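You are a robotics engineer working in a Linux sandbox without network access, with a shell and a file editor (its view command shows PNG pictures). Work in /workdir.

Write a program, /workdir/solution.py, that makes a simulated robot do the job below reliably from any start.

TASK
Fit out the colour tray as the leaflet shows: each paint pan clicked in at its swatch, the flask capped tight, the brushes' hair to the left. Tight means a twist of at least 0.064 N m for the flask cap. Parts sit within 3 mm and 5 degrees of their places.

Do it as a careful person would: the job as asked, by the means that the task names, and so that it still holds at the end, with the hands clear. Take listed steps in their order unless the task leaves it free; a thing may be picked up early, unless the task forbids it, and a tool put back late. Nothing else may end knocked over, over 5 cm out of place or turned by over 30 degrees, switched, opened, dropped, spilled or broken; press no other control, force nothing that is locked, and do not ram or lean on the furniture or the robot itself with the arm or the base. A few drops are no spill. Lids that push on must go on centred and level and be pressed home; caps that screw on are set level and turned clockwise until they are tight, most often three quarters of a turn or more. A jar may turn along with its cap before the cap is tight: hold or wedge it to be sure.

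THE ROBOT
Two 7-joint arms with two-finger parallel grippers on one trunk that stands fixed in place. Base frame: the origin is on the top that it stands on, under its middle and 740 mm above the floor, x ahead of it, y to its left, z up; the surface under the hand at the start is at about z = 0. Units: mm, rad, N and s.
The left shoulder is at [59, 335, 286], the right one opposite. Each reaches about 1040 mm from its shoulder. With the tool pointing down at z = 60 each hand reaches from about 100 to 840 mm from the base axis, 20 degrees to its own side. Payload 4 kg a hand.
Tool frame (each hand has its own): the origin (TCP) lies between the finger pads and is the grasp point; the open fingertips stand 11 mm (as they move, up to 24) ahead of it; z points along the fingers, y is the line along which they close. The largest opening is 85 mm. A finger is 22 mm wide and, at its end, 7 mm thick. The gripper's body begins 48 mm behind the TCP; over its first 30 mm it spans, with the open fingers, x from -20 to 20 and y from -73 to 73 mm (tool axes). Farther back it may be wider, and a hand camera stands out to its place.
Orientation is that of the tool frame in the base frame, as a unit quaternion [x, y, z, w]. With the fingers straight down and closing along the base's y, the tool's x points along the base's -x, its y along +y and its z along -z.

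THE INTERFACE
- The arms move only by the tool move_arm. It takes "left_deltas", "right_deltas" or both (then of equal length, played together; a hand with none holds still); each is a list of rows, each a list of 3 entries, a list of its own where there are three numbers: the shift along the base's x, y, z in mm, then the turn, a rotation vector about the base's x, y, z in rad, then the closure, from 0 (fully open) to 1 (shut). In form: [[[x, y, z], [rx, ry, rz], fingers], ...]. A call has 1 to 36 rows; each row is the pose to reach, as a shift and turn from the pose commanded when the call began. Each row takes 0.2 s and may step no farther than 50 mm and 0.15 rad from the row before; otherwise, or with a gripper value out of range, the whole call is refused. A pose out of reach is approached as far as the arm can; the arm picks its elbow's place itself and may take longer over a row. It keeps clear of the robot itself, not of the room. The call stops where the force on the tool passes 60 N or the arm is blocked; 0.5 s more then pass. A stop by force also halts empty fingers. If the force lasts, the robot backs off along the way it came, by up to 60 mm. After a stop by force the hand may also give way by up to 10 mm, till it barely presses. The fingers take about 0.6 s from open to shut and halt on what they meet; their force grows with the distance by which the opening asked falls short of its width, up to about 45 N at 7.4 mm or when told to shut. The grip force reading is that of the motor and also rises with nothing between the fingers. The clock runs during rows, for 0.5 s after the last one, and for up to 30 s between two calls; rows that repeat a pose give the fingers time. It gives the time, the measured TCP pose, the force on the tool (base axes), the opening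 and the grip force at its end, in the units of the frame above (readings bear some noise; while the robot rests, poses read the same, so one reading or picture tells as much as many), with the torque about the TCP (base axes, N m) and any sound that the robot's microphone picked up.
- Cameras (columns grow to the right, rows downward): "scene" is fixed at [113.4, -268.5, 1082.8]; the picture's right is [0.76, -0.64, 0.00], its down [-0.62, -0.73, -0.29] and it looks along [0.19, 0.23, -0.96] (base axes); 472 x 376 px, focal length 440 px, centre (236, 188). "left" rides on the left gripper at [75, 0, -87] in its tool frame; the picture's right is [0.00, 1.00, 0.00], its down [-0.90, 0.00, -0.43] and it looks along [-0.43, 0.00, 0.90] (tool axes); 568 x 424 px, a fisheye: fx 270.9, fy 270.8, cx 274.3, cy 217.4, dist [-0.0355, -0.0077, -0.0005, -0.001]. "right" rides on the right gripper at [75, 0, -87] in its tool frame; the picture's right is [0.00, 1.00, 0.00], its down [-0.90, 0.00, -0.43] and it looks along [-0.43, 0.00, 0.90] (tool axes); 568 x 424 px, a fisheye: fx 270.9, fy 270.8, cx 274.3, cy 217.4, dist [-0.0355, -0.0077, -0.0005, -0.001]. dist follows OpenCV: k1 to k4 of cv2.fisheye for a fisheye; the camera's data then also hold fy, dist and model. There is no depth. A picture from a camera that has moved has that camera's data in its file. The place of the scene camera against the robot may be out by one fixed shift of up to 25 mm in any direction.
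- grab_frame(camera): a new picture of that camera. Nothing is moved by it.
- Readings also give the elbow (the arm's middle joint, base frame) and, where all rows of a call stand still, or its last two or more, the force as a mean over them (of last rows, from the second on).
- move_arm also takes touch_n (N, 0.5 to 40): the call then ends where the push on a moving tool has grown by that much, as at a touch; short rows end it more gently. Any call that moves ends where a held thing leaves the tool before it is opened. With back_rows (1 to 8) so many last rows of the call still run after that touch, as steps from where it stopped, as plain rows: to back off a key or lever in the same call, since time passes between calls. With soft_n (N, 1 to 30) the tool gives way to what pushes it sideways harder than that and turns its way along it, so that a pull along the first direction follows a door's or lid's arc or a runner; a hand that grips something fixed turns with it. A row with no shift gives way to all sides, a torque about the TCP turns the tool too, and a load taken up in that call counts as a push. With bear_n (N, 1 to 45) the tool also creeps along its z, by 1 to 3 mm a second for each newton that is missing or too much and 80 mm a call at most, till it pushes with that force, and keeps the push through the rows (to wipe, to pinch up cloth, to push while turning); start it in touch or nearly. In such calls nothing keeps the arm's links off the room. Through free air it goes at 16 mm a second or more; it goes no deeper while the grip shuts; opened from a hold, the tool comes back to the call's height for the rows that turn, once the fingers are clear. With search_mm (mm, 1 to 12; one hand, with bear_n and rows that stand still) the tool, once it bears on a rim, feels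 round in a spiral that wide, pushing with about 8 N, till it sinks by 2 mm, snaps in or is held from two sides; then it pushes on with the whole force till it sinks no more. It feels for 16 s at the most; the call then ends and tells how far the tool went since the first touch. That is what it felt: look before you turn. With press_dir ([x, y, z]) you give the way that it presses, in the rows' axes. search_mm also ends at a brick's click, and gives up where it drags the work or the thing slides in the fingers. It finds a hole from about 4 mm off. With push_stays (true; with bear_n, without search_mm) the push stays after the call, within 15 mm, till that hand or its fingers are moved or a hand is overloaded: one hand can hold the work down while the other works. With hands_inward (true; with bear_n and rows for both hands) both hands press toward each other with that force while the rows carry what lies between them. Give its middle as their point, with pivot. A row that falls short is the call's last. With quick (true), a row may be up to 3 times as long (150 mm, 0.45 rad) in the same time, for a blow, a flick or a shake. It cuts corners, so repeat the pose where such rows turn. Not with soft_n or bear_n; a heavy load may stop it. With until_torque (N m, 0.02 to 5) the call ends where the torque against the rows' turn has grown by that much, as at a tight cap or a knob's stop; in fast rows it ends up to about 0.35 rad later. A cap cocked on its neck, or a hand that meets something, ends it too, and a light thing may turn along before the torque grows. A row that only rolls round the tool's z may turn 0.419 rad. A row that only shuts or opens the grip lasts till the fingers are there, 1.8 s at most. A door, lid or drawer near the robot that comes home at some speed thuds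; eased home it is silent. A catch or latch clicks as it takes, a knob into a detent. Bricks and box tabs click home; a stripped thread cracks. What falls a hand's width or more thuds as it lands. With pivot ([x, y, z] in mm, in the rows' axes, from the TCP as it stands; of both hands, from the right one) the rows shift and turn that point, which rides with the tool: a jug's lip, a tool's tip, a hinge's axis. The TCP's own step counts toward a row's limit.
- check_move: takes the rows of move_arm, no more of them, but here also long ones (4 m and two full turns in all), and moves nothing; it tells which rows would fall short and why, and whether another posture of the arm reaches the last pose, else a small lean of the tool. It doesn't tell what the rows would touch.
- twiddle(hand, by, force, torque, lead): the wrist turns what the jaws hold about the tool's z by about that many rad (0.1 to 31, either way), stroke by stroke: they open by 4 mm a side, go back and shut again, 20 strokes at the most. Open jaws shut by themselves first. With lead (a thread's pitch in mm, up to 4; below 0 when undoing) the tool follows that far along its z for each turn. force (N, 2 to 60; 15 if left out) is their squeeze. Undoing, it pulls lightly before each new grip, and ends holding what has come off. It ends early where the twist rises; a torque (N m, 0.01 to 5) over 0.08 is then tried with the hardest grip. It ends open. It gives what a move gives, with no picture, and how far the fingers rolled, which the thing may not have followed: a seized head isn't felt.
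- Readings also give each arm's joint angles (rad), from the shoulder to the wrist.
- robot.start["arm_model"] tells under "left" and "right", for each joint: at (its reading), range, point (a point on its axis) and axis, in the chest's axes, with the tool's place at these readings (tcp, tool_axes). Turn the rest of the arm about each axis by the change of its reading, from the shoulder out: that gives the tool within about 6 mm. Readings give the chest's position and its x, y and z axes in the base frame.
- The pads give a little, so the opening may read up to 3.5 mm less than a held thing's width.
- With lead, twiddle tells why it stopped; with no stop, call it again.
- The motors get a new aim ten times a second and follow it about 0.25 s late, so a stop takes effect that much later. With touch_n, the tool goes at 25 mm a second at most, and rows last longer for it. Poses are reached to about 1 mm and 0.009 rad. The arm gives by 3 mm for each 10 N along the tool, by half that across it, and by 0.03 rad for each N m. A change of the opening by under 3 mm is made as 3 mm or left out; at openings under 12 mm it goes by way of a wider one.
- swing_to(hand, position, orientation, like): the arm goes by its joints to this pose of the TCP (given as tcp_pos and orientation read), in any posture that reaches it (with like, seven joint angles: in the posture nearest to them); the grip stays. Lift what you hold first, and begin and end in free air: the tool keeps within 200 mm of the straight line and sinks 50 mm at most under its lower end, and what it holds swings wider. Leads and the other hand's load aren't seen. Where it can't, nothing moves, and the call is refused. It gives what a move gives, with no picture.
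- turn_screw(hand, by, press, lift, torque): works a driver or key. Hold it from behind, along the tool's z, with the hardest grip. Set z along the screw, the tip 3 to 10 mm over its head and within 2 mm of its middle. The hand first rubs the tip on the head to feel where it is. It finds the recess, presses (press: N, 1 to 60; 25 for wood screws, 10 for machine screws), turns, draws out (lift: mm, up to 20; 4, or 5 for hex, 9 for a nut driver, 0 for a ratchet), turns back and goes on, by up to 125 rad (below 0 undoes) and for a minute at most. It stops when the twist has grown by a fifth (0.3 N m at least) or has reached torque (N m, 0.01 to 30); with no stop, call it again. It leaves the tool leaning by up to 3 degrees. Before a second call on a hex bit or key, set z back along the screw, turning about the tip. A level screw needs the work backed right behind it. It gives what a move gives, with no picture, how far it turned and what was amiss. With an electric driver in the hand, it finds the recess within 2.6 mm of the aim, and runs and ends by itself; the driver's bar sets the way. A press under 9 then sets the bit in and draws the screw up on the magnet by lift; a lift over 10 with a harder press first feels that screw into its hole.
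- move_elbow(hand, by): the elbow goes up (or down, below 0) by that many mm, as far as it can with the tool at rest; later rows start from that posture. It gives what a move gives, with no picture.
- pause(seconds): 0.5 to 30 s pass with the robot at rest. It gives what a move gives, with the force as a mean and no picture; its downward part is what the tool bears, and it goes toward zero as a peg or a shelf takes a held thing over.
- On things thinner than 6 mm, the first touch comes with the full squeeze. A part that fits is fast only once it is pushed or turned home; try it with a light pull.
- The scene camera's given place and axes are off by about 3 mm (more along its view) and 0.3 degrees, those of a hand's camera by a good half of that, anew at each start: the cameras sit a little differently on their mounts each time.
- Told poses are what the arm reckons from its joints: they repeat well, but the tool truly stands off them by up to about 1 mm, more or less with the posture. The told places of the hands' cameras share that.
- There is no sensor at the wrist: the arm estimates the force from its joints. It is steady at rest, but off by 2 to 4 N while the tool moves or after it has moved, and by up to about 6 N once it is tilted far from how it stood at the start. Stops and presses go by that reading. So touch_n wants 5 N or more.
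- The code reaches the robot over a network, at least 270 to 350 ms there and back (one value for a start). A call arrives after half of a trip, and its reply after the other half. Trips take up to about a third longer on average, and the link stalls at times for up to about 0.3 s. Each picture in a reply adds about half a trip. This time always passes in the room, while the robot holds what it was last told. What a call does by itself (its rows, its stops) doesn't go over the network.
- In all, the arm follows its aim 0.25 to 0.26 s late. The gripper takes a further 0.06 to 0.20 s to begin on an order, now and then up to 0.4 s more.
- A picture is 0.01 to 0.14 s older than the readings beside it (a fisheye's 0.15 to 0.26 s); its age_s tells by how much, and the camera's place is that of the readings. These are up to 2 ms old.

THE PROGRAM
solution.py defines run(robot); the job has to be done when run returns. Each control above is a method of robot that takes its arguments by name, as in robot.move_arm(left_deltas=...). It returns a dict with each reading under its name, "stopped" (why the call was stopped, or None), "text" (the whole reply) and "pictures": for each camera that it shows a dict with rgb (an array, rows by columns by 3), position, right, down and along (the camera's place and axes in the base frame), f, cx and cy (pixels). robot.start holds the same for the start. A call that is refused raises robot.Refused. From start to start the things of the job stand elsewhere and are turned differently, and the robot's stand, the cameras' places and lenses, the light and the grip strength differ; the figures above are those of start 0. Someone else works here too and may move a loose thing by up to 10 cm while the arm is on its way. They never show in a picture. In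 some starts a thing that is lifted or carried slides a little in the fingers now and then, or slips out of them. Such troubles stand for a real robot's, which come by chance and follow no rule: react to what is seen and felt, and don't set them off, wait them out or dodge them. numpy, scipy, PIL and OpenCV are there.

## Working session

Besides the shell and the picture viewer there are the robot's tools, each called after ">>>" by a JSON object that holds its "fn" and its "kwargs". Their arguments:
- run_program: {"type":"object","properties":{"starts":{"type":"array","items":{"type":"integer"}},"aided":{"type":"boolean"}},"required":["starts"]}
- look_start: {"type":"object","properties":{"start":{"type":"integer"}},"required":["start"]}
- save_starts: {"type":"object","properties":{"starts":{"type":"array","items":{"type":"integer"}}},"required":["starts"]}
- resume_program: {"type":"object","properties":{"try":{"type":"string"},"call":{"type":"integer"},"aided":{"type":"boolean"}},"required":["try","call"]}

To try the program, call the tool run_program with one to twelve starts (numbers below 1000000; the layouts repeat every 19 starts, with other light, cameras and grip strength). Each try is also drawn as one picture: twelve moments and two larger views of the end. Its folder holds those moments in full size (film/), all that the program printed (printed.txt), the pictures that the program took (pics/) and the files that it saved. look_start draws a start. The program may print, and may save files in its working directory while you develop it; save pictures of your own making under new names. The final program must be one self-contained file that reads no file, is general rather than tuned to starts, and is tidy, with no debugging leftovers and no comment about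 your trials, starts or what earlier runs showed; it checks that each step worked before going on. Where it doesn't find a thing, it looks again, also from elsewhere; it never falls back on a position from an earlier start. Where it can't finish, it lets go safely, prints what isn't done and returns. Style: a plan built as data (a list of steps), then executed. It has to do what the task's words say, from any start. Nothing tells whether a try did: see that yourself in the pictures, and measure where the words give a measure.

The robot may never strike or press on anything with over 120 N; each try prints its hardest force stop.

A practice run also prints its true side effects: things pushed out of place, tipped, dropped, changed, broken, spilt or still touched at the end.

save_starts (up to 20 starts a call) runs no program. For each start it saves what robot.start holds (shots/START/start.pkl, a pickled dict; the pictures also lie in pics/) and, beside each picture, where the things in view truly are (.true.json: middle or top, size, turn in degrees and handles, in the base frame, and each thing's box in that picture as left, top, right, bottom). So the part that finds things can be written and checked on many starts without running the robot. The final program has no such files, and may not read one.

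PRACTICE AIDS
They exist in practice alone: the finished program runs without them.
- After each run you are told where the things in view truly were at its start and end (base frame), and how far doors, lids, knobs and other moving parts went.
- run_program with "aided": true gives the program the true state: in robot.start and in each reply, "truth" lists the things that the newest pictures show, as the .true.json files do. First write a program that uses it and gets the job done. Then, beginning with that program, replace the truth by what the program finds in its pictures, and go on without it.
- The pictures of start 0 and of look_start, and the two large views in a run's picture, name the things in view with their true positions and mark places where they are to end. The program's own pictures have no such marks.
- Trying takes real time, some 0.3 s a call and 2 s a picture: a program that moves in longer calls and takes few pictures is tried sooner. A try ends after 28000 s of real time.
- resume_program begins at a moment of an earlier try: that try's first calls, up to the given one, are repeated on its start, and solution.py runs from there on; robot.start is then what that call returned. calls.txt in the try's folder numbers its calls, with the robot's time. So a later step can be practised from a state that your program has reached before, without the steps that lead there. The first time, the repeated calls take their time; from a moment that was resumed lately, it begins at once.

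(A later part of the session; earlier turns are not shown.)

```bash
cd /workdir && cat src/g_job.py
```

```text
# ---------------------------------------------------------------- seating a held part

TIGHT = 0.064    # N m
PITCH = 2.5      # of the cap's thread


class Flaw(Exception):
    """A part has been left at its place, but not as it should be."""


def lower_in(arm, goal, force):
    """Lines up over the goal and goes down till the part touches."""
    arm.move([goal.moved(10 * UP), goal.moved(-3 * UP)], touch_n=force)
    if arm.width < arm.opening + 2:
        raise Mishap('it slipped out of the fingers')


def above(arm, goal):
    return arm.pose.place[2] - goal.place[2]


def feel_round(arm, force):
    """For a part that has come down on the rim."""
    arm.move([arm.pose] * 3, bear_n=force, search_mm=3.5)


def press(arm, force):
    arm.move([arm.pose.moved(-40 * UP)], touch_n=force)


def lay_in(arm, goal):
    """For a part that drops into its well or notch."""
    lower_in(arm, goal, 7)
    if 1.6 < above(arm, goal) < 7:
        feel_round(arm, 10)
    if above(arm, goal) > 1.6:
        return False
    arm.let_go()
    return True


def click_in(arm, goal):
    """For a pan. If it doesn't snap in while it is held, the fingertips press it home."""
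    arm.clicked = False
    lower_in(arm, goal, 8)
    if 2.8 < above(arm, goal) < 7 and not arm.clicked:
        feel_round(arm, 20)
    if not arm.clicked:
        if above(arm, goal) > 2.8:
            return False
        press(arm, 18)
    arm.let_go()
    for force in (20, 32):
        if not arm.clicked:
            arm.grip(12)
            press(arm, force)
            arm.rise(20)
    if not arm.clicked:
        raise Flaw('it lies in its well, but no click was heard')
    return True


def twist_held(arm):
    """Turns the cap on a little with a firm grip, and measures the twist as the torque that goes on opening."""
    opening, slack = arm.opening, arm.reading('moment')[2]
    arm.grip(CAP.size[0] - 8)
    for _ in range(4):
        arm.move([arm.pose.moved(spin=-0.1 * UP)] * 2)
        if arm.reading('moment')[2] - slack > 2.5 * TIGHT:
            break
    loaded = arm.reading('moment')[2]
    arm.grip(opening)
    return loaded - arm.reading('moment')[2]


def twiddle(arm, by, **options):
    arm.reply = arm.robot.twiddle(hand=arm.side, by=by, force=25, **options)
    arm.opening = arm.width
    return abs(float(re.search(r'fingers rolled: (\S+)', arm.reply['text'])[1]))


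def screw_on(arm, goal):
    """For the cap. One that jams at once or never comes tight is undone again."""
    lower_in(arm, goal, 6)
    if above(arm, goal) > 6.5:
        feel_round(arm, 8)
    if above(arm, goal) > 6.5:
        return False
    rolled = 0.0
    for _ in range(3):
        rolled += twiddle(arm, 13, torque=2 * TIGHT, lead=PITCH)
        if arm.reply['stopped'] and twist_held(arm) > 1.5 * TIGHT:
            if rolled < 2.5:
                break
            arm.let_go()
            return True
    twiddle(arm, -min(rolled + 2, 13), lead=-PITCH)
    arm.grip(CAP.size[0] - 8)
    return False


# ---------------------------------------------------------------- the plan

@dataclass(eq=False)
class Step:
    name: str
    kind: Kind
    well: tuple          # where on the tray it belongs
    level: float         # the height of its foot there
    seat: object         # the function that seats it
    colour: tuple = None
    needs: str = None    # a step without which it can't be taken
    done: bool = False   # whether the part is at its place
    fault: str = 'not begun'

    @property
    def kinds(self):
        return [self.kind] + [kind for kind in TIPPED if kind.name == self.kind.name]

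    def off_colour(self, sighting):
        if self.colour is None:
            return 0.0
        miss = np.linalg.norm(sighting.tint - tint_of(*self.colour))
        least_miss = np.linalg.norm(PALETTE - sighting.tint, axis=1).min()
        if sighting.kind is PAN and sighting.close and least_miss < miss - 0.08:
            return 1.0
        return 0.8 * math.tanh(5 * miss ** 2)

    def likeness(self, sighting):
        return sighting.quality - self.off_colour(sighting) if sighting.kind.name == self.kind.name else 0.0


def make_plan(paints):
    """The leaflet's steps, in its order."""
    return [*(Step(f'{paint} pan', PAN, well, FLOOR, click_in, PAINTS[paint])
              for paint, well in zip(paints, PAN_WELLS)),
            Step('eraser', ERASER, (62, 2), FLOOR, lay_in),
            Step('mixing tile', TILE, (94, -60), FLOOR, lay_in),
            Step('back cup', CUP, (122, 60), FLOOR, lay_in),
            Step('front cup', CUP, (122, 2), FLOOR, lay_in),
            Step('flask', FLASK, (62, 60), FLOOR, lay_in),
            Step('flask cap', CAP, (62, 60), FLOOR + FLASK.height, screw_on, needs='flask'),
            Step('red brush', BRUSH, (-54, -50), NOTCH, lay_in, (4, 0.62, 1)),
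            Step('blue brush', BRUSH, (-54, -78), NOTCH, lay_in, (219, 0.58, 1))]


# Bearing toward the middle, radius, height, roll and lean of the poses from which a hand looks the table over.
LOOKOUTS = [(-10, 240, 240, 35, 0), (-10, 240, 240, 70, -10), (40, 300, 190, 70, 25), (50, 300, 190, 105, 0),
            (10, 300, 240, 180, 10)]
MORE_LOOKOUTS = [(5, 390, 240, 35, 5), (10, 250, 190, 35, 25), (70, 260, 190, 35, 25), (40, 420, 240, 35, 0),
                 (80, 240, 200, 105, 0), (0, 330, 200, 270, 10), (0, 240, 200, 90, -15), (20, 400, 220, 150, 10)]
FAR_LOOKOUTS = [(50, 600, 210, 90, 10), (60, 600, 170, 90, 20), (70, 560, 170, 90, 20), (65, 600, 170, 270, 10),
                (70, 600, 210, 335, 0)]
TRAVEL = 110.0    # an empty hand's height on its way
DETOUR = 12.0     # the cost of setting a part down on the way, on the scale of Bench.awkwardness


# ---------------------------------------------------------------- doing it

@dataclass(eq=False)
class Hold:
    """A way to grip a part: the tool's pose in the part's axes, and the width that the fingers meet."""
    tool: Pose
    width: float
    lean: float
    final: bool          # whether the part can be seated, or a tipped one turned over, when held like this
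    over: Pose = None    # for turning it over: the axes that it then has, in those that it has now
    cost: float = 2.5    # on the scale of Bench.awkwardness
    slack: float = 13    # how much wider the fingers stand as they come down

    @property
    def opening(self):
        return self.width + self.slack


def turning_holds(kind):
    """Leaning grips from which the hand can swing the part over its foot's edge, till it settles by itself."""
    length, width = kind.size[0], kind.size[-1]
    across = about_z(math.pi / 2 if abs(kind.turned.size[-1] - width) > 5 else 0)
    hinge = Pose(np.array([-length / 2, 0, 0]), Rot.from_rotvec([0, 74 * DEG, 0]))
    over = hinge * Pose(np.array([-kind.height / 2, 0, 0]), across)
    for yaw, lean in ((0, 42), (0, 36), (180, -32), (180, -38)):
        turn = tool_turn(yaw * DEG, lean * DEG)
        ahead = turn.apply(UP)
        tips = np.maximum(kind.height / 2 * UP + 6 * ahead, [1.5 - length / 2 - 11 * ahead[2], 0, 1.5 - 11 * ahead[0]])
        for way in range(kind.symmetry):
            spin = Pose.flat(0, 0, 0, 2 * math.pi * way / kind.symmetry)
            yield Hold(spin * Pose(tips - fingertips(width) * ahead, turn), width, lean * DEG, True, spin * over)


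@functools.cache
def holds(kind):
    """Upright grips in the part's middle and, for awkward places, leaning, off-centre, high and narrow ones."""
    found = list(turning_holds(kind)) if kind.turned else []
    leans = () if kind.name == 'brush' else np.radians([-8, -16, -23, -30, -36, -42])
    offset = 0.28 * kind.size[0] if kind.long else 9
    styles = [*itertools.product([0], (0, -offset, offset), (0, 3), (0, 7)), *((lean, 0, 0, 0) for lean in leans)]
    for lean, aside, higher, narrower in styles:
        for quarters in np.arange(0, 4, 0.25 if kind.round else 2 if kind.turned is FLASK else 1):
            width = kind.size[0 if kind.round or quarters % 2 else 1]
            turn = tool_turn(quarters * math.pi / 2, lean)
            tips = max(kind.tips, 1.5 + 11 * math.sin(-lean)) if lean else kind.tips + higher
            final = not (lean or aside or higher or narrower or kind.turned) and width == kind.size[-1]
            if width < 65:
                tool = Pose(tips * UP + turn.apply([aside, 0, -fingertips(width)]), turn)
                cost = 4 * abs(lean) + 3.6 * bool(aside) + higher + 0.5 * narrower
                found.append(Hold(tool, width, lean, final, cost=cost, slack=13 - narrower))
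    return found


def alike(tool, other):
    """Whether the fingers stand at the same places for these two poses."""
    return apart(tool.place, other.place) < 6 and abs(wrap(tool.yaw - other.yaw, math.pi)) < 15 * DEG


class Job:
    def __init__(self, robot):
        self.arms = sorted([Arm(robot, 'right'), Arm(robot, 'left')], key=lambda arm: arm.dazzled)
        self.arm = self.arms[1]      # the one at work; the other one is parked
        self.seeing = self.arms[:1] if self.arm.dazzled else self.arms    # a dazzled hand only hands parts on
        self.first_lookouts = LOOKOUTS + FAR_LOOKOUTS if self.arm.dazzled else LOOKOUTS
        self.bench = Bench()
        self.hold = None             # how it holds a part, if it does
        self.held = None             # that part's pose in the tool's axes
        self.taken = None            # the sighting of that part where it was taken
        self.mishaps = {}            # where the last one with such a part was, by its kind and colour
        self.lookouts = []           # those from which no hand has looked since the last mishap
        self.unseen = None           # where the last close look showed nothing

    def route_to(self, goal, height, opening, then=()):
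        if self.arm.twisted:
            self.park()
        self.arm.mind_elbow()
        return self.bench.safe_route(self.arm, goal, height, opening, then)

    def park(self):
        """Takes the hand up and out of the way, where there is room to untwist the arm."""
        arm = self.arm
        roll = arm.outward * np.clip(math.degrees(arm.polar(arm.pose)[3]), 25, 335)
        goal = arm.station(0, *(UPRIGHT if arm.twisted else PARKING), roll, 0)
        if np.linalg.norm(goal.place - arm.pose.place) > 10:
            arm.mind_elbow()
            arm.travel(self.bench.safe_route(arm, goal, TRAVEL + 40, arm.opening) or arm.route(goal, 300))
        if arm.twisted and arm.pose.place[2] > 300:
            arm.swing_to(arm.station(0, *PARKING, roll, 0))

    def switch_to(self, arm):
        if arm is not self.arm:
            self.park()
            self.arm = arm

    def look_from(self, arm, lookout):
        """A list of the one view from there, or an empty one if the hand can't go there."""
        self.switch_to(arm)
        route = self.route_to(arm.station(*lookout), TRAVEL + 40, OPEN)
        if route is None:
            return []
        arm.travel(route, OPEN)
        return [arm.look()]

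    def survey(self):
        """Looks the table over, sets the hands' cameras right by the tray, and makes the plan."""
        bench, everything = self.bench, []
        for arm in self.seeing:
            views, seen = [], []
            for lookout in self.first_lookouts + MORE_LOOKOUTS:
                views += self.look_from(arm, lookout)
                if views and lookout[0] > 0 and bench.follow_tray(views[-1]):
                    fits = [(view, refit_tray(view, bench.tray, ())) for view in views]
                    seen = [(view, fit) for view, fit in fits if fit and fit.share > 0.75]
                if len(views) >= len(self.first_lookouts) and len(seen) >= 2:
                    break
            if seen:
                arm.mount, bench.tray = calibrate(*zip(*seen))
            for view in views:
                view.set_mount(arm.mount)
            everything += views
        if bench.tray is None:
            raise Mishap('the tray was not found')
        bench.plan = make_plan(bench.read_swatches(everything))
        bench.take_in(everything)
        bench.draw_chart(everything)

    def look_at(self, place, offset):
        """A list of the one view of a place from so far over it and to one side, or an empty one."""
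        arm, eye, ways = self.arm, place * [1, 1, 0] + offset, []
        for spin, spare in itertools.product(np.radians(range(-135, 181, 45)), np.radians([-12, 0, 12])):
            yaw = yaw_and_lean(arm.pose.turn)[0] + spin
            turn = tool_turn(yaw, 4 * DEG + spare + math.atan2(unit(yaw) @ offset, eye[2]))
            pose = Pose(eye - turn.apply(CAMERA), turn)
            roll = abs(arm.polar(pose)[3] - arm.polar(arm.pose)[3])
            ways.append((self.bench.awkwardness(arm, pose, OPEN, []) + roll + 8 * abs(spare), pose))
        for cost, pose in sorted(ways, key=lambda way: way[0])[:4]:
            route = self.route_to(pose, TRAVEL, OPEN) if cost < 15 else None
            if route:
                arm.travel(route, OPEN)
                return [arm.look()]
        return []

    def look_round(self, place, height):
        """Views of a place from over it and from four sides."""
        views = []
        for arm in sorted(self.seeing, key=lambda arm: apart(arm.shoulder, place) - 250 * (arm is self.arm)):
            if len(views) < 4:
                self.switch_to(arm)
                for aside in (0 * UP, *(0.31 * unit(degrees * DEG) for degrees in range(45, 360, 90))):
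                    views += self.look_at(place, height * (UP + aside))
        return views

    def search(self, step, place, height=260, proof=0.56):
        """Looks round a place for the step's part, which may have tipped over or lie on something."""
        views = self.look_round(place, height)
        if views:
            self.bench.follow_tray(views[0])
            self.bench.take_in(views)
            self.bench.take_in_fallen(step, views, place, proof)

    def searches(self, step):
        """From near at the last mishap with such a part, round about, and there again for fainter signs of it."""
        middle = self.mishaps.get((step.kind, step.colour))
        if middle is None:
            return []
        ring = [(middle + 170 * unit(k * math.pi / 3),) for k in range(6)]
        rows = [(middle, 200), *ring, (middle, 210, 0.48)]
        return [row for row in rows if self.bench.chart.room(row[0][None])[0] > -40]

    def renew_lookouts(self):
        self.lookouts = [(arm, lookout) for arm in self.seeing for lookout in MORE_LOOKOUTS + self.first_lookouts
                         if self.bench.awkwardness(arm, arm.station(*lookout), OPEN, []) < 6]

    def locate(self, step):
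        """The step's part; if it is missing or in doubt, the hands look for it from elsewhere."""
        searches, checks = self.searches(step), 3
        while True:
            thing = self.bench.things().get(step)
            if thing and not (thing.doubtful and checks and self.lookouts):
                return thing
            if thing:
< truncated lines 339-354 >
...ld.tool
            cost = self.bench.awkwardness(arm, tool, hold.width + 11, blocks)
            if cost < math.inf:
                ways.append((cost + 0.02 * apart(tool.at([75, 0, 0]), self.bench.tray.place), hold))
        return ways

    def ranked(self, ways, arm, step, hold, start):
        """Those of the ways home that suit a part which is held like this and comes from that pose, best first."""
        roll, home = arm.polar(start)[3], self.bench.home(step)
        return sorted(((cost + 0.3 * abs(arm.polar(home * way.tool)[3] - roll), way) for cost, way in ways
                       if hold.final and (step.kind is not BRUSH or way is hold)), key=lambda row: row[0])

    def ways_to_take(self, step, pose, blocks, homes, candidates, detour):
        """Rows of cost, arm and hold for taking a part at this pose, and whether it can then go straight home."""
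        for arm, ways in homes.items():
            roll = arm.polar(arm.pose)[3]
            for hold in candidates:
                tool = pose * hold.tool
                cost = self.bench.awkwardness(arm, tool, hold.opening, blocks)
                if cost < math.inf:
                    cost += 0.3 * abs(arm.polar(tool)[3] - roll) + 2 * (arm is not self.arm) + hold.cost
                    if hold.over:
                        yield cost, arm, hold, False
                    else:
                        onward = min((row[0] for row in self.ranked(ways, arm, step, hold, tool)), default=math.inf)
                        yield cost + min(onward, detour), arm, hold, onward < detour

    def choose(self, step, thing, failed, detour):
        """The hold for taking the part, whether it can then go straight home, and the route to over the part."""
        def cost(way):
            return way[0] + sum(4 * (same == way[1:3]) + 5 * alike(tool, thing.pose * way[2].tool)
                                for same, tool in failed)

        kind, blocks = thing.kind, self.bench.blocks(but=thing)
        homes = {arm: self.ways_home(arm, step, blocks) for arm in self.arms}
        options = self.ways_to_take(step, thing.pose, blocks, homes, holds(kind), detour)
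        for _, arm, hold, direct in sorted(options, key=cost)[:40]:
            self.switch_to(arm)
            tool = thing.pose * hold.tool
            clear = max(kind.top + 18, tallest(blocks, [tool], 60) + 8 - thing.pose.place[2])
            route = self.route_to(tool.moved((clear - kind.tips) * UP), TRAVEL, hold.opening, then=[tool])
            if route:
                return hold, direct, route
        self.bench.forget(thing)
        raise Mishap('no hand can take it')

    def look_closely(self, step, thing):
        """The part as it is seen from just over it, or as a search saw it where that look has failed before."""
        bench, proof = self.bench, 0.6 if thing.doubtful else 0.4
        seen = sight(self.arm.look(), thing.kind, thing.pose, (7, 7, 10), proof=proof)
        if seen is None and self.unseen is not None and apart(self.unseen, thing.pose.place) < 6:
            return thing
        if seen is None:
            self.unseen = thing.pose.place
            raise Mishap('it is not where it was seen')
        seen.votes = [seen.share] * 2
        if thing.kind.turned or thing.pose.place[2] > RACK:
            seen.tint = thing.tint
        bench.forget(seen)
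        bench.sightings.append(seen)
        if step.colour and bench.things().get(step) is not seen:
            raise Mishap('from near, this is another one')
        bench.forget(seen)
        return seen

    def pick(self, step, thing, hold):
        self.bench.forget(thing)
        self.taken = self.look_closely(step, thing) if self.arm in self.seeing and not thing.rough else thing
        arm, kind, pose = self.arm, thing.kind, self.taken.pose
        tool = pose * hold.tool
        arm.move([tool.moved(min(kind.top - kind.tips + 6, 30) * UP), tool], touch_n=12)
        if above(arm, tool) > (6 if thing.rough else 2.5):
            raise Mishap('the fingers met something on the way down')
        arm.grip(0.0 if thing.rough else max(0.0, hold.width - 8))
        if thing.rough and 5 < arm.width < hold.width + 2:
            hold = replace(hold, width=arm.width)
        if not -4 < arm.width - hold.width < 1.5:
            arm.grip(hold.opening)
            raise Mishap('the fingers did not close on it')
        landed = pose.inverse() * arm.pose
        across = hold.tool.turn.apply([0, 1.0, 0])
        self.hold, self.held = hold, Pose(landed.place - (landed.place @ across) * across, hold.tool.turn).inverse()
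        arm.load = with_radius(self.held.at(outline(kind.top / 2, kind.size, spacing=40)[:, :3]), kind.top / 2)

    def carry(self, step, goal, level):
        """Carries the part, clear of what is on the way, till it hangs over the goal with its foot at that level.

        Tells whether there was a way.
        """
        arm, tool, blocks = self.arm, goal * self.held.inverse(), self.bench.blocks()
        hang, radius = tool.place[2] - goal.place[2], step.kind.radius + 50 + 120 * abs(self.hold.lean)
        route, height, swing = arm.route(tool, TRAVEL), -1.0, 15 * bool(self.hold.over)
        while route and height < (needed := max(level, tallest(blocks, route, radius) + 12) + swing):
            height = needed
            route = self.route_to(raised(tool, level + hang), height + hang, self.hold.width, then=[tool])
        if route:
            arm.follow(route)
        if not self.holding:
            raise Mishap('it slipped out of the fingers')
        return bool(route)

    @property
    def holding(self):
        return self.hold is not None and abs(self.arm.width - self.hold.width) < 5

    def check_held(self, view, step):
        """Follows the part if it has slid in the fingers."""
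        tool = self.arm.pose
        view.gap = 1.03 * self.hold.width + 1
        freedoms = np.hstack([tool.turn.apply(np.eye(3)[:2]), np.zeros((2, 3))])
        fit = fit_edges(view, step.kind.edges, tool * self.held, np.array([5, 1.5]), freedoms)
        if fit.share > 0.6 and np.linalg.norm(fit.pose.place - (tool * self.held).place) > 2.3:
            self.held = tool.inverse() * fit.pose

    def carry_over_well(self, step):
        arm, bench = self.arm, self.bench
        level = max(block.pose.place[2] + block.height for block in bench.tray_blocks()) + 5
        for _, way in self.ranked(self.ways_home(arm, step, bench.blocks()), arm, step, self.hold, arm.pose):
            self.hold, self.held = way, self.held * Pose(np.zeros(3), self.hold.tool.turn * way.tool.turn.inv())
            if self.carry(step, bench.home(step), level):
                return
        raise Mishap('this hand cannot bring it to its place')

    def bring_home(self, step):
        arm, bench = self.arm, self.bench
        for _ in range(4):
            self.carry_over_well(step)
            expected, view = bench.home(step), arm.look()
            if not bench.follow_tray(view):
                arm.rise(90)
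                if not bench.follow_tray(arm.look()):
                    break
                continue
            self.check_held(view, step)
            home = bench.home(step)
            if apart(home.place, expected.place) < 10 and abs(wrap(home.yaw - expected.yaw)) < 5 * DEG:
                if step.seat(arm, home * self.held.inverse()):
                    return
                break
        raise Mishap('it could not be seated')

    def free_spots(self, radius, blocks, homes):
        """Rows of cost and place on the bare table, within reach of an arm that can seat the part."""
        chart = self.bench.chart
        spots = np.array([(x, y, 5) for x in range(100, 560, 20) for y in range(-460, 461, 20)], float)

        def stretch(arm, least):
            distance = np.hypot(*(spots - arm.shoulder).T[:2])
            return 0.2 * np.maximum(0, least - distance) + 0.04 * np.maximum(0, distance - 560)

        efforts = {arm: min((cost for cost, _ in ways), default=math.inf) for arm, ways in homes.items()}
        takers = [arm for arm in self.arms if efforts[arm] <= min(efforts.values()) + 4]
        room = np.minimum(least_gaps(blocks + ROBOT, with_radius(spots, radius)), chart.room(spots) - radius)
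        costs = (0.3 * np.maximum(0, 35 - room) + 0.05 * np.maximum(0, 100 - chart.read(chart.to_tall, spots))
                 + np.min([stretch(arm, 275) + 2 * (arm is not self.arm) for arm in takers], axis=0)
                 + stretch(self.arm, 150) + 0.003 * np.linalg.norm(spots - self.arm.pose.place, axis=1))
        found = []
        for k in np.argsort(costs):
            if room[k] > 8 and len(found) < 14 and all(apart(spots[k], other) > 45 for _, other in found):
                found.append((costs[k], spots[k]))
        return found

    def resting_poses(self, step, kind):
        """Poses at which the held part can be set down as that kind, first those with the easiest way on."""
        arm, blocks, rows = self.arm, self.bench.blocks(), []
        roll, final = arm.polar(arm.pose)[3], [hold for hold in holds(kind) if hold.final]
        homes = {taker: self.ways_home(taker, step, blocks) for taker in self.arms}

        def effort(goal):
            tool = goal * self.held.inverse()
            return self.bench.awkwardness(arm, tool, self.hold.opening, blocks) + 0.5 * abs(arm.polar(tool)[3] - roll)

        for cost, spot in self.free_spots(step.kind.radius + 15 * bool(self.hold.over), blocks, homes):
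            goals = sorted((Pose.flat(*spot[:2], 0, yaw) for yaw in np.radians(range(0, 360, 30))), key=effort)
            for goal in goals[:5 if kind.turned or self.hold.over else 1]:
                onward = [way[0] for way in self.ways_to_take(step, goal, blocks, homes, final, 3 * DETOUR)]
                rows.append((cost + effort(goal) + min(onward, default=99), goal))
        return [goal for cost, goal in sorted(rows, key=lambda row: row[0]) if cost < math.inf][:25]

    def lay_down(self, level=0.0):
        """Lowers the held part till it stands on what is under it, and lets go."""
        arm = self.arm
        for force in (6, 12):
            gap = (arm.pose * self.held).place[2] - level
            if gap > 3:
                arm.move([arm.pose.moved(-(gap + 3) * UP)], touch_n=force)
        arm.let_go()
        self.hold = None

    def set_down(self, step):
        """Sets the held part on the table, to be taken anew; with a grip meant for it, a quarter turn over."""
        taken, held, over = self.taken, self.held, self.hold.over
        kind = taken.kind.turned if over else taken.kind
        self.held = held * over if over else held
        goal = next((goal for goal in self.resting_poses(step, kind) if self.carry(step, goal, 20)), None)
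        if goal is None:
            kind, goal, self.held = taken.kind, taken.pose, held
            if not self.carry(step, goal, goal.place[2] + 20):
                raise Mishap('there is no room to set it down')
        self.lay_down(goal.place[2])
        if taken.rough or (over and not kind.turned):
            self.search(step, goal.place)
        else:
            self.bench.sightings.append(replace(taken, kind=kind, pose=goal))

    def free_hand(self):
        """Lets go of whatever is in the hand, and lifts it clear."""
        arm = self.arm
        if self.holding:
            self.lay_down()
        elif arm.pose.place[2] < TRAVEL and arm.opening < arm.width - 2:
            arm.let_go()
        self.hold, arm.load = None, NO_LOAD
        arm.move([raised(arm.pose, TRAVEL)])

    def recover(self, step, place):
        """Frees the hand and, unless the part could be set down, searches where it lay or where it was lost."""
        if self.holding:
            self.arm.rise(15)
        if self.holding:
            with contextlib.suppress(Mishap):
                return self.set_down(step)
        if self.hold:
            lost = self.arm.pose.at([0, 0, 20])
            place = lost + (place - lost) * 40 / max(40, apart(place, lost))
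        self.mishaps[step.kind, step.colour] = place
        self.free_hand()
        self.renew_lookouts()
        self.search(step, place)

    def carry_out(self, step):
        """Gets the step done if it can be done; its fault tells what is left amiss."""
        failed, detour = [], DETOUR
        for _ in range(12):
            thing, hold = self.locate(step), None
            try:
                hold, direct, route = self.choose(step, thing, failed, 0 if thing.rough else detour)
                self.arm.follow(route, hold.opening)
                self.pick(step, thing, hold)
                if direct:
                    self.bring_home(step)
                    self.hold, step.done, step.fault = None, True, None
                    return
                self.set_down(step)
                detour += 0 if hold.over or thing.rough else DETOUR
            except Flaw as flaw:
                self.hold, step.done, step.fault = None, True, str(flaw)
                return
            except Mishap as mishap:
                step.fault = str(mishap)
                failed += [((self.arm, hold), thing.pose * hold.tool)] if hold else []
                self.recover(step, thing.pose.place)

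    def ready(self, step):
        return all(other.done for other in self.bench.plan if other.name == step.needs)

    def inspect(self):
        """Looks both halves of the tray over. A part that no longer sits at its place is to be fetched again."""
        bench = self.bench
        views = [view for x in (-60, 95) for view in self.look_round(bench.tray.at([x, -10, 0]), 260)]
        if any(map(bench.follow_tray, views)):
            bench.grey_by_tray(views)
            for step in bench.plan:
                if step.done and self.ready(step) and not bench.sits(step, views):
                    step.done, step.fault = False, 'it has left its place'
                    self.mishaps[step.kind, step.colour] = bench.home(step).place

    def work(self):
        """Goes through the plan and checks the outcome; then the same for what is left to do."""
        for _ in range(2):
            self.renew_lookouts()
            for step in self.bench.plan:
                if not step.done and self.ready(step):
                    try:
                        self.carry_out(step)
                    except Mishap as mishap:
                        step.fault = str(mishap)
                        self.free_hand()
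            self.inspect()
            if all(step.done for step in self.bench.plan):
                return


def run(robot):
    job = Job(robot)
    for stage in (job.survey, job.work, job.free_hand, job.park):
        try:
            stage()
        except (Mishap, robot.Refused) as trouble:
            print(f'Stopped: {trouble}')
    if not job.bench.plan:
        print('Not done: the whole job')
    for step in job.bench.plan:
        if step.fault:
            print(f'Not done: {step.name} ({step.fault})')
```

```bash
cd /workdir && sed -n 335,358p src/g_job.py; cat src/f_bench.py
```

```text
            thing = self.bench.things().get(step)
            if thing and not (thing.doubtful and checks and self.lookouts):
                return thing
            if thing:
                checks -= 1
                self.lookouts.sort(key=lambda way: apart(way[0].station(*way[1]).at([75, 0, 220]), thing.pose.place))
            elif searches:
                self.search(step, *searches.pop(0))
                continue
            elif self.lookouts:
                self.lookouts.sort(key=lambda way: way[0] is not self.arm)
            else:
                raise Mishap('it was not found')
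            self.bench.take_in(self.look_from(*self.lookouts.pop(0)))

    def ways_home(self, arm, step, blocks):
        """The final holds that the arm can take at the step's well, each with its cost."""
        home, ways = self.bench.home(step), []
        for hold in filter(lambda hold: hold.final and arm in self.seeing, holds(step.kind)):
            tool = home * hold.tool
            cost = self.bench.awkwardness(arm, tool, hold.width + 11, blocks)
            if cost < math.inf:
                ways.append((cost + 0.02 * apart(tool.at([75, 0, 0]), self.bench.tray.place), hold))
        return ways
# ---------------------------------------------------------------- what is known of the table

@dataclass
class Block:
    """An upright box or cylinder that the hands keep clear of."""
    pose: Pose
    size: tuple
    height: float

    def gaps(self, balls):
        points = self.pose.inverse().at(balls[:, :3])
        across = np.hypot(points[:, :1], points[:, 1:2]) if len(self.size) == 1 else np.abs(points[:, :2])
        beyond = np.column_stack([across, np.abs(points[:, 2] - self.height / 2)])
        beyond -= np.append(self.size, self.height) / 2
        return np.linalg.norm(np.maximum(beyond, 0), axis=1) + np.minimum(beyond.max(1), 0) - balls[:, 3]


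def least_gaps(blocks, balls):
    return np.min([block.gaps(balls) for block in blocks], axis=0)


def with_radius(points, radius):
    return np.column_stack([points, np.broadcast_to(radius, len(points))])


def heights(blocks, points, radius):
    """For each point, the top of the tallest block within the radius, as seen from above."""
    return np.max([(block.gaps(with_radius(points * [1, 1, 0] + block.pose.place[2] * UP, radius)) < 0)
                   * (block.pose.place[2] + block.height) for block in blocks], axis=0)


def tallest(blocks, poses, radius):
    return heights(blocks, np.array([pose.place for pose in poses]), radius).max()


def blocks_of(sightings):
    return [Block(one.pose, one.kind.size, one.kind.top) for one in sightings]


ROBOT = [Block(Pose.flat(0, 0, 0, 0), (104,), 110), Block(Pose.flat(0, 0, 0, 0), (28,), 1100),
         Block(Pose.flat(0, 0, 90, 0), (150, 56), 22),
         Block(Pose.flat(60, 330, 0, 0), (100,), 340), Block(Pose.flat(60, -330, 0, 0), (100,), 340)]


PARKING = (400, 480)    # radius and height at which a hand waits, straight ahead of its shoulder
UPRIGHT = (310, 520)    # the same for the place where the upper arm stands upright


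def parked(outward):
    """The room that an arm takes up while it waits."""
    return [Block(Pose.flat(60 + PARKING[0], 330 * outward, PARKING[1] - 20, 0), (160,), 400),
            Block(Pose.flat(90, 330 * outward, 280, 0), (180,), 500)]


class Chart:
    """Where the table is bare, and where leaflets, walls or other large things stand."""
    STEP, CORNER = 5.0, np.array([-400.0, -900.0])

    def __init__(self, views, blocks):
        """The blocks are the things of the job; their places count as bare."""
        cells = self.CORNER + self.STEP * np.moveaxis(np.indices((260, 360)), 0, 2)
        points, votes = np.dstack([cells, np.zeros(cells.shape[:2])]), 0
        for view in views:
            pixels, distance = view.pixels(points), np.linalg.norm(points - view.place, axis=2)
            colours = view.sample(pixels) / view.grey
            light, spread = colours.max(2), np.ptp(colours, axis=2)
            tests = np.array([(spread < np.where(light < 0.85, 0.21, 0.13) * light) & (light > 0.3) & (light < 1.3),
                              spread > 0.33 * light])
            votes = votes + (2 * tests - 1) * view.shows(pixels) * (distance < 750) / distance ** 2
        grey, coloured = votes > 0
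        known = least_gaps(blocks + ROBOT, with_radius(points.reshape(-1, 3) + 12 * UP, 14)).reshape(grey.shape) < 0
        _, labels = cv2.connectedComponents(self.wide_parts(grey | known, 25).astype(np.uint8), connectivity=4)
        bare = ~self.wide_parts(labels != np.bincount(labels[known]).argmax(), 15)
        behind = cells[:, 0, 0] < 0
        free = bare | (self.distances(self.wide_parts(~bare, 130)) < -30)
        free[behind] |= free[behind.sum()]
        solid = self.wide_parts(coloured & ~bare & (cells[..., 0] > 60), 15)
        self.to_doubt, self.to_clutter, self.to_tall = map(self.distances, (bare, ~solid, free))

    def wide_parts(self, mask, width):
        disc = cv2.getStructuringElement(cv2.MORPH_ELLIPSE, (int(width / self.STEP) | 1,) * 2)
        return cv2.morphologyEx(mask.astype(np.uint8), cv2.MORPH_OPEN, disc) > 0

    def distances(self, mask):
        """To the edge of the mask; below 0 outside it."""
        inner, outer = (cv2.distanceTransform(side.astype(np.uint8), cv2.DIST_L2, 5) for side in (mask, ~mask))
        return self.STEP * (inner - outer)

    def read(self, grid, points):
        cells = np.clip(np.rint((points[:, :2] - self.CORNER) / self.STEP).astype(int), 0, np.array(grid.shape) - 1)
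        return grid[cells[:, 0], cells[:, 1]]

    def room(self, points):
        """How far the bare table reaches round each point."""
        return self.read(self.to_doubt, points)

    def occupied(self, points):
        return (self.read(self.to_clutter, points) < 0) | (self.read(self.to_tall, points) < -20)

    def gaps(self, balls):
        """To the tall things, of which those ahead lean back, and to clutter, which is taken to be a hand high."""
        back = np.clip(0.55 * balls[:, 2:3], 0, 150) * unit(0)
        tall = np.maximum(self.read(self.to_tall, balls), self.read(self.to_tall, balls[:, :3] - back))
        clutter = np.maximum(self.read(self.to_clutter, balls), balls[:, 2] - 105)
        return tall - balls[:, 3] + np.maximum(0, balls[:, 2] - 380), clutter - balls[:, 3]


class Bench:
    def __init__(self):
        self.tray, self.chart, self.plan, self.sightings = None, None, [], []

    @property
    def filled(self):
        return [step.well for step in self.plan if step.done]

    def home(self, step):
        return self.tray * Pose.flat(*step.well, step.level, 0)

    def follow_tray(self, view):
        """Updates the tray's pose from a picture; tells whether it was seen."""
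        fit = refit_tray(view, self.tray, self.filled) if self.tray else None
        if fit is None or fit.share < 0.75:
            fit = clearest((fit, find_tray(view, self.filled)))
        if fit is None or fit.share < 0.6:
            return False
        self.tray = Pose.flat(*fit.pose.place[:2], 0, fit.pose.yaw)
        return True

    def read_swatches(self, views):
        """The paints in the order of the pans' wells."""
        costs = 0.05 * (1 - np.eye(12))
        for cost, swatch in zip(costs, SWATCHES):
            points = self.tray.at(patch(PLATE, (14, 4), swatch))
            colours = [np.median(view.colours(points), 0) / view.grey for view in views if view.covers(points)]
            if colours:
                cost += ((PALETTE - tint_of(*hsv(np.median(colours, 0)))) ** 2).sum(1)
        return [list(PAINTS)[k] for k in linear_sum_assignment(costs)[1]]

    def off_limits(self, place):
        on_tray = (np.abs(self.tray.inverse().at(place)[:2]) < np.array(TRAY) / 2 + 4).all()
        return on_tray or not -100 < place[0] < 680

    def take_in(self, views):
        """Adds the loose things that these pictures show, and lets the pictures vote on all known ones."""
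        kinds = {step.kind for step in self.plan if not step.done} - {BRUSH}
        found = [one for view in views for one in find_parts(view, kinds, self.off_limits)]
        found += [one for view in views for one in find_brushes(view) if not self.off_limits(one.pose.place)]
        for one in sorted(found, key=lambda one: one.distance):
            twin = next((other for other in self.sightings if one.repeats(other)), None)
            if twin:
                twin.score = max(twin.score, one.score)
            else:
                self.sightings.append(one)
        voted(self.sightings, views)

    def likeliest_fallen(self, step, views, place, proof):
        """The step's part as pictures from several sides show it near a place, however it lies, or None."""
        def known(points):
            return np.maximum(heights(blocks, points, 2), 100 * self.chart.occupied(points))

        def merit(one):
            brown = math.hypot(*one.tint[:2]) > 0.09 and abs(heading(one.tint) - 10 * DEG) < 20 * DEG
            wells = WELLS if brown else self.filled
            like_a_well = any(apart(one.pose.place, self.tray.at([*well, 0])) < 5 for well in wells)
            like_another = any(apart(one.pose.place, place) < reach for place, reach in taken)
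            return one.score - 0.32 * like_a_well - like_another - (0 if one.kind.turned else step.off_colour(one))

        others = [one for other, one in self.things().items() if other is not step]
        blocks = self.tray_blocks() + ROBOT + blocks_of(others)
        taken = [(self.home(other).place, 22) for other in self.plan if other.done and other.kind is CUP]
        taken += [(one.pose.place, 0.4 * min(one.kind.size)) for one in others]
        found = find_fallen(views, place, step.kinds, known)
        return max((one for one in found if merit(one) > proof), key=merit, default=None)

    def ways_of_resting(self, step, views, pose):
        """Good sightings of the step's part as it may rest on the table near this pose."""
        if step.kind is BRUSH:
            found = [sight(view, BRUSH, pose, (12, 12, 3)) for view in views[:2]]
        else:
            found = [sight_any_way(view, kind, pose.place) for kind in step.kinds for view in views[:2]]
        near = 35 if step.kind is BRUSH else 5
        known = [one for one in self.sightings
                 if apart(one.pose.place, pose.place) < near and abs(one.pose.place[2] - pose.place[2]) < 4]
        return [one for one in voted(found, views) + known if one.kind in step.kinds and one.quality > 0.68]

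    def in_a_well(self, step, views):
        """The step's part if it lies in an empty well of its size, or None."""
        poses = [self.home(other).moved(UP) for other in self.plan if other.kind is step.kind and not other.done]
        found = voted([sight(view, step.kind, pose, (2, 2, 4)) for pose in poses for view in views[:2]], views)
        return max((one for one in found if one.support > 2 and step.likeness(one) > 0.8),
                   key=step.likeness, default=None)

    def anywhere(self, step, views, place, proof):
        """The step's part as it rests on the table in some way if it does, or else roughly, or None."""
        fallen = self.likeliest_fallen(step, views, place, proof)
        if fallen is None:
            return None
        fallen.votes = [1.0] * 4
        best = fallen.boxed()
        foot = best.pose.at(outline(0, np.subtract(fallen.kind.size, 5))[:, :3])
        level = fallen.pose.turn.apply(UP)[2] > 0.99
        ground = RACK if step.kind is BRUSH and level and best.pose.place[2] > 6 else 0
        if best.pose.place[2] < ground + 6 and not any(map(self.off_limits, foot)):
            pose = Pose.flat(*best.pose.place[:2], ground, best.pose.yaw)
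            best = replace(fallen, pose=pose) if level and fallen.pose.place[2] < 4 else best
            best = max(self.ways_of_resting(step, views, pose), default=best,
                       key=lambda one: one.quality + 0.15 * (one.kind is step.kind))
        return replace(best, tint=tint_of(*step.colour)) if step.colour and best.kind is not step.kind else best

    def grey_by_tray(self, views):
        """In pictures that the white tray fills, the table's colour is better taken from just round it."""
        for view in views:
            table = view.colours(self.tray.at(outline(0, np.add(TRAY, 60), spacing=10)[:, :3]))
            view.grey = np.median(table, 0) + 1 if len(table) > 20 else view.grey

    def sits(self, step, views):
        """Whether some of the pictures that should show the step's part at its place do so, in light or shade."""
        kind = replace(step.kind, brightness=(0.8, 9)) if step.kind in (ERASER, TILE) else step.kind
        home = self.home(step)
        found = [sight(view, kind, home, (2, 2, 2)) for view in views if view.covers(home.at(kind.edges[:, :3]))]
        return sum(one is not None and step.off_colour(one) < 0.6 for one in found) >= 0.2 * len(found)

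    def take_in_fallen(self, step, views, place, proof):
        self.grey_by_tray(views)
        best = self.in_a_well(step, views) or self.anywhere(step, views, place, proof)
        if best:
            self.forget(best)
            self.sightings.append(best)

    def draw_chart(self, views):
        sure = [one for one in self.things().values() if one.support > 1]
        self.chart = Chart(views, self.tray_blocks() + blocks_of(sure))

    def forget(self, thing):
        self.sightings = [one for one in self.sightings if not one.overlaps(thing)]

    def spots(self):
        """The sightings in groups that lie at one place, so that only one of each group can be true."""
        groups = []
        for one in sorted(self.sightings, key=lambda one: -one.quality):
            group = next((group for group in groups if one.overlaps(group[0])), None)
            printed = self.chart and self.chart.read(self.chart.to_tall, one.pose.place[None])[0] < 0
            if group:
                group.append(one)
            elif one.quality > (0.8 if printed else 0.4):
                groups.append([one])
        return groups

    def things(self):
        """For the steps still to do, the sightings that suit them best, all taken together."""
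        steps, spots = [step for step in self.plan if not step.done], self.spots()
        choices = [[max(spot, key=step.likeness) for spot in spots] for step in steps]
        worth = np.full((len(steps), len(spots) + len(steps)), 0.5)
        for row, step, choice in zip(worth, steps, choices):
            row[:len(spots)] = [step.likeness(one) for one in choice]
        return {steps[i]: choices[i][j] for i, j in zip(*linear_sum_assignment(-worth)) if j < len(spots)}

    def tray_blocks(self):
        blocks = [Block(self.tray, TRAY, PLATE)]
        blocks += [Block(self.tray * Pose.flat(x, -64, 0, 0), (8, 50), RAIL_TOP) for x in RAILS]
        return blocks + [Block(self.home(step), step.kind.size, step.kind.top) for step in self.plan if step.done]

    def blocks(self, but=None):
        loose = [spot[0] for spot in self.spots() if spot[0].quality > 0.55 and not (but and spot[0].overlaps(but))]
        return self.tray_blocks() + blocks_of(loose)

    def risk(self, arm, pose, hand):
        """How near the arm comes to the robot itself and to the room; the hand's balls are in the base frame."""
        balls = np.vstack([hand, arm.other_balls(pose)])
        to_robot = least_gaps(ROBOT + parked(-arm.outward), balls).min()
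        to_tall, to_clutter = (gaps.min() for gaps in self.chart.gaps(balls)) if self.chart else (99, 99)
        return (0.1 * max(0, 30 - to_robot) + 2 * max(0, -to_robot) + 0.2 * max(0, 10 - to_clutter)
                + 0.015 * max(0, 60 - to_tall) + 0.05 * max(0, 25 - to_tall) + 0.4 * max(0, -to_tall)
                + 0.08 * max(0, abs(arm.skew(pose)) / DEG - 35) + 0.1 * max(0, 8 - arm.stoop(pose) / DEG))

    def awkwardness(self, arm, pose, opening, blocks):
        """How ill a tool pose suits the arm and the room round it; infinite where it can't be taken."""
        if not arm.reaches(pose):
            return math.inf
        hand, span = hand_balls(pose, opening), np.linalg.norm(arm.wrist(pose))
        near = [block for block in blocks if apart(block.pose.place, pose.place) < 160 + max(block.size) / 2]
        to_things = least_gaps(near, hand).min() if near else 99
        cost = (self.risk(arm, pose, hand) + 0.4 * max(0, 4 - to_things) + (8 - 3 * to_things) * (to_things < 0)
                + 0.02 * max(0, span - 560) + 0.2 * max(0, 255 - span))
        return cost if cost < 35 else math.inf

    def safe_route(self, arm, goal, height, opening, then=()):
        """The poses of a way to the goal that keeps clear and that the arm can follow, or None."""
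        def risks_by(vias):
            """The risks at even steps along the way."""
            polars = [first]
            for a, b in itertools.pairwise([first, *vias, last]):
                polars += list(np.linspace(a, b, int(np.abs((b - a) * [1, a[0], 1, 100, HAND]).max() / 45) + 2)[1:])
            return [self.risk(arm, pose, hand_balls(pose, opening)) for pose in map(arm.from_polar, polars)]

        def cost(vias):
            risks = risks_by(vias)
            return max(risks) + 0.25 * sum(risks) + 0.09 * len(risks) + 0.3 * len(vias)

        def ways():
            risks = risks_by(())
            if sum(risks) < 2 * (risks[0] + risks[-1]) + 1 and max(risks) < max(risks[0], risks[-1]) + 0.5:
                yield ()
            yield from sorted([(), *arm.detours(first, last)], key=cost)[:4]

        first, last = arm.ends(goal, height)
        routes = (arm.route(goal, height, vias) for vias in ways())
        return next((route for route in routes if arm.can_follow([*route, *then])), None)
```

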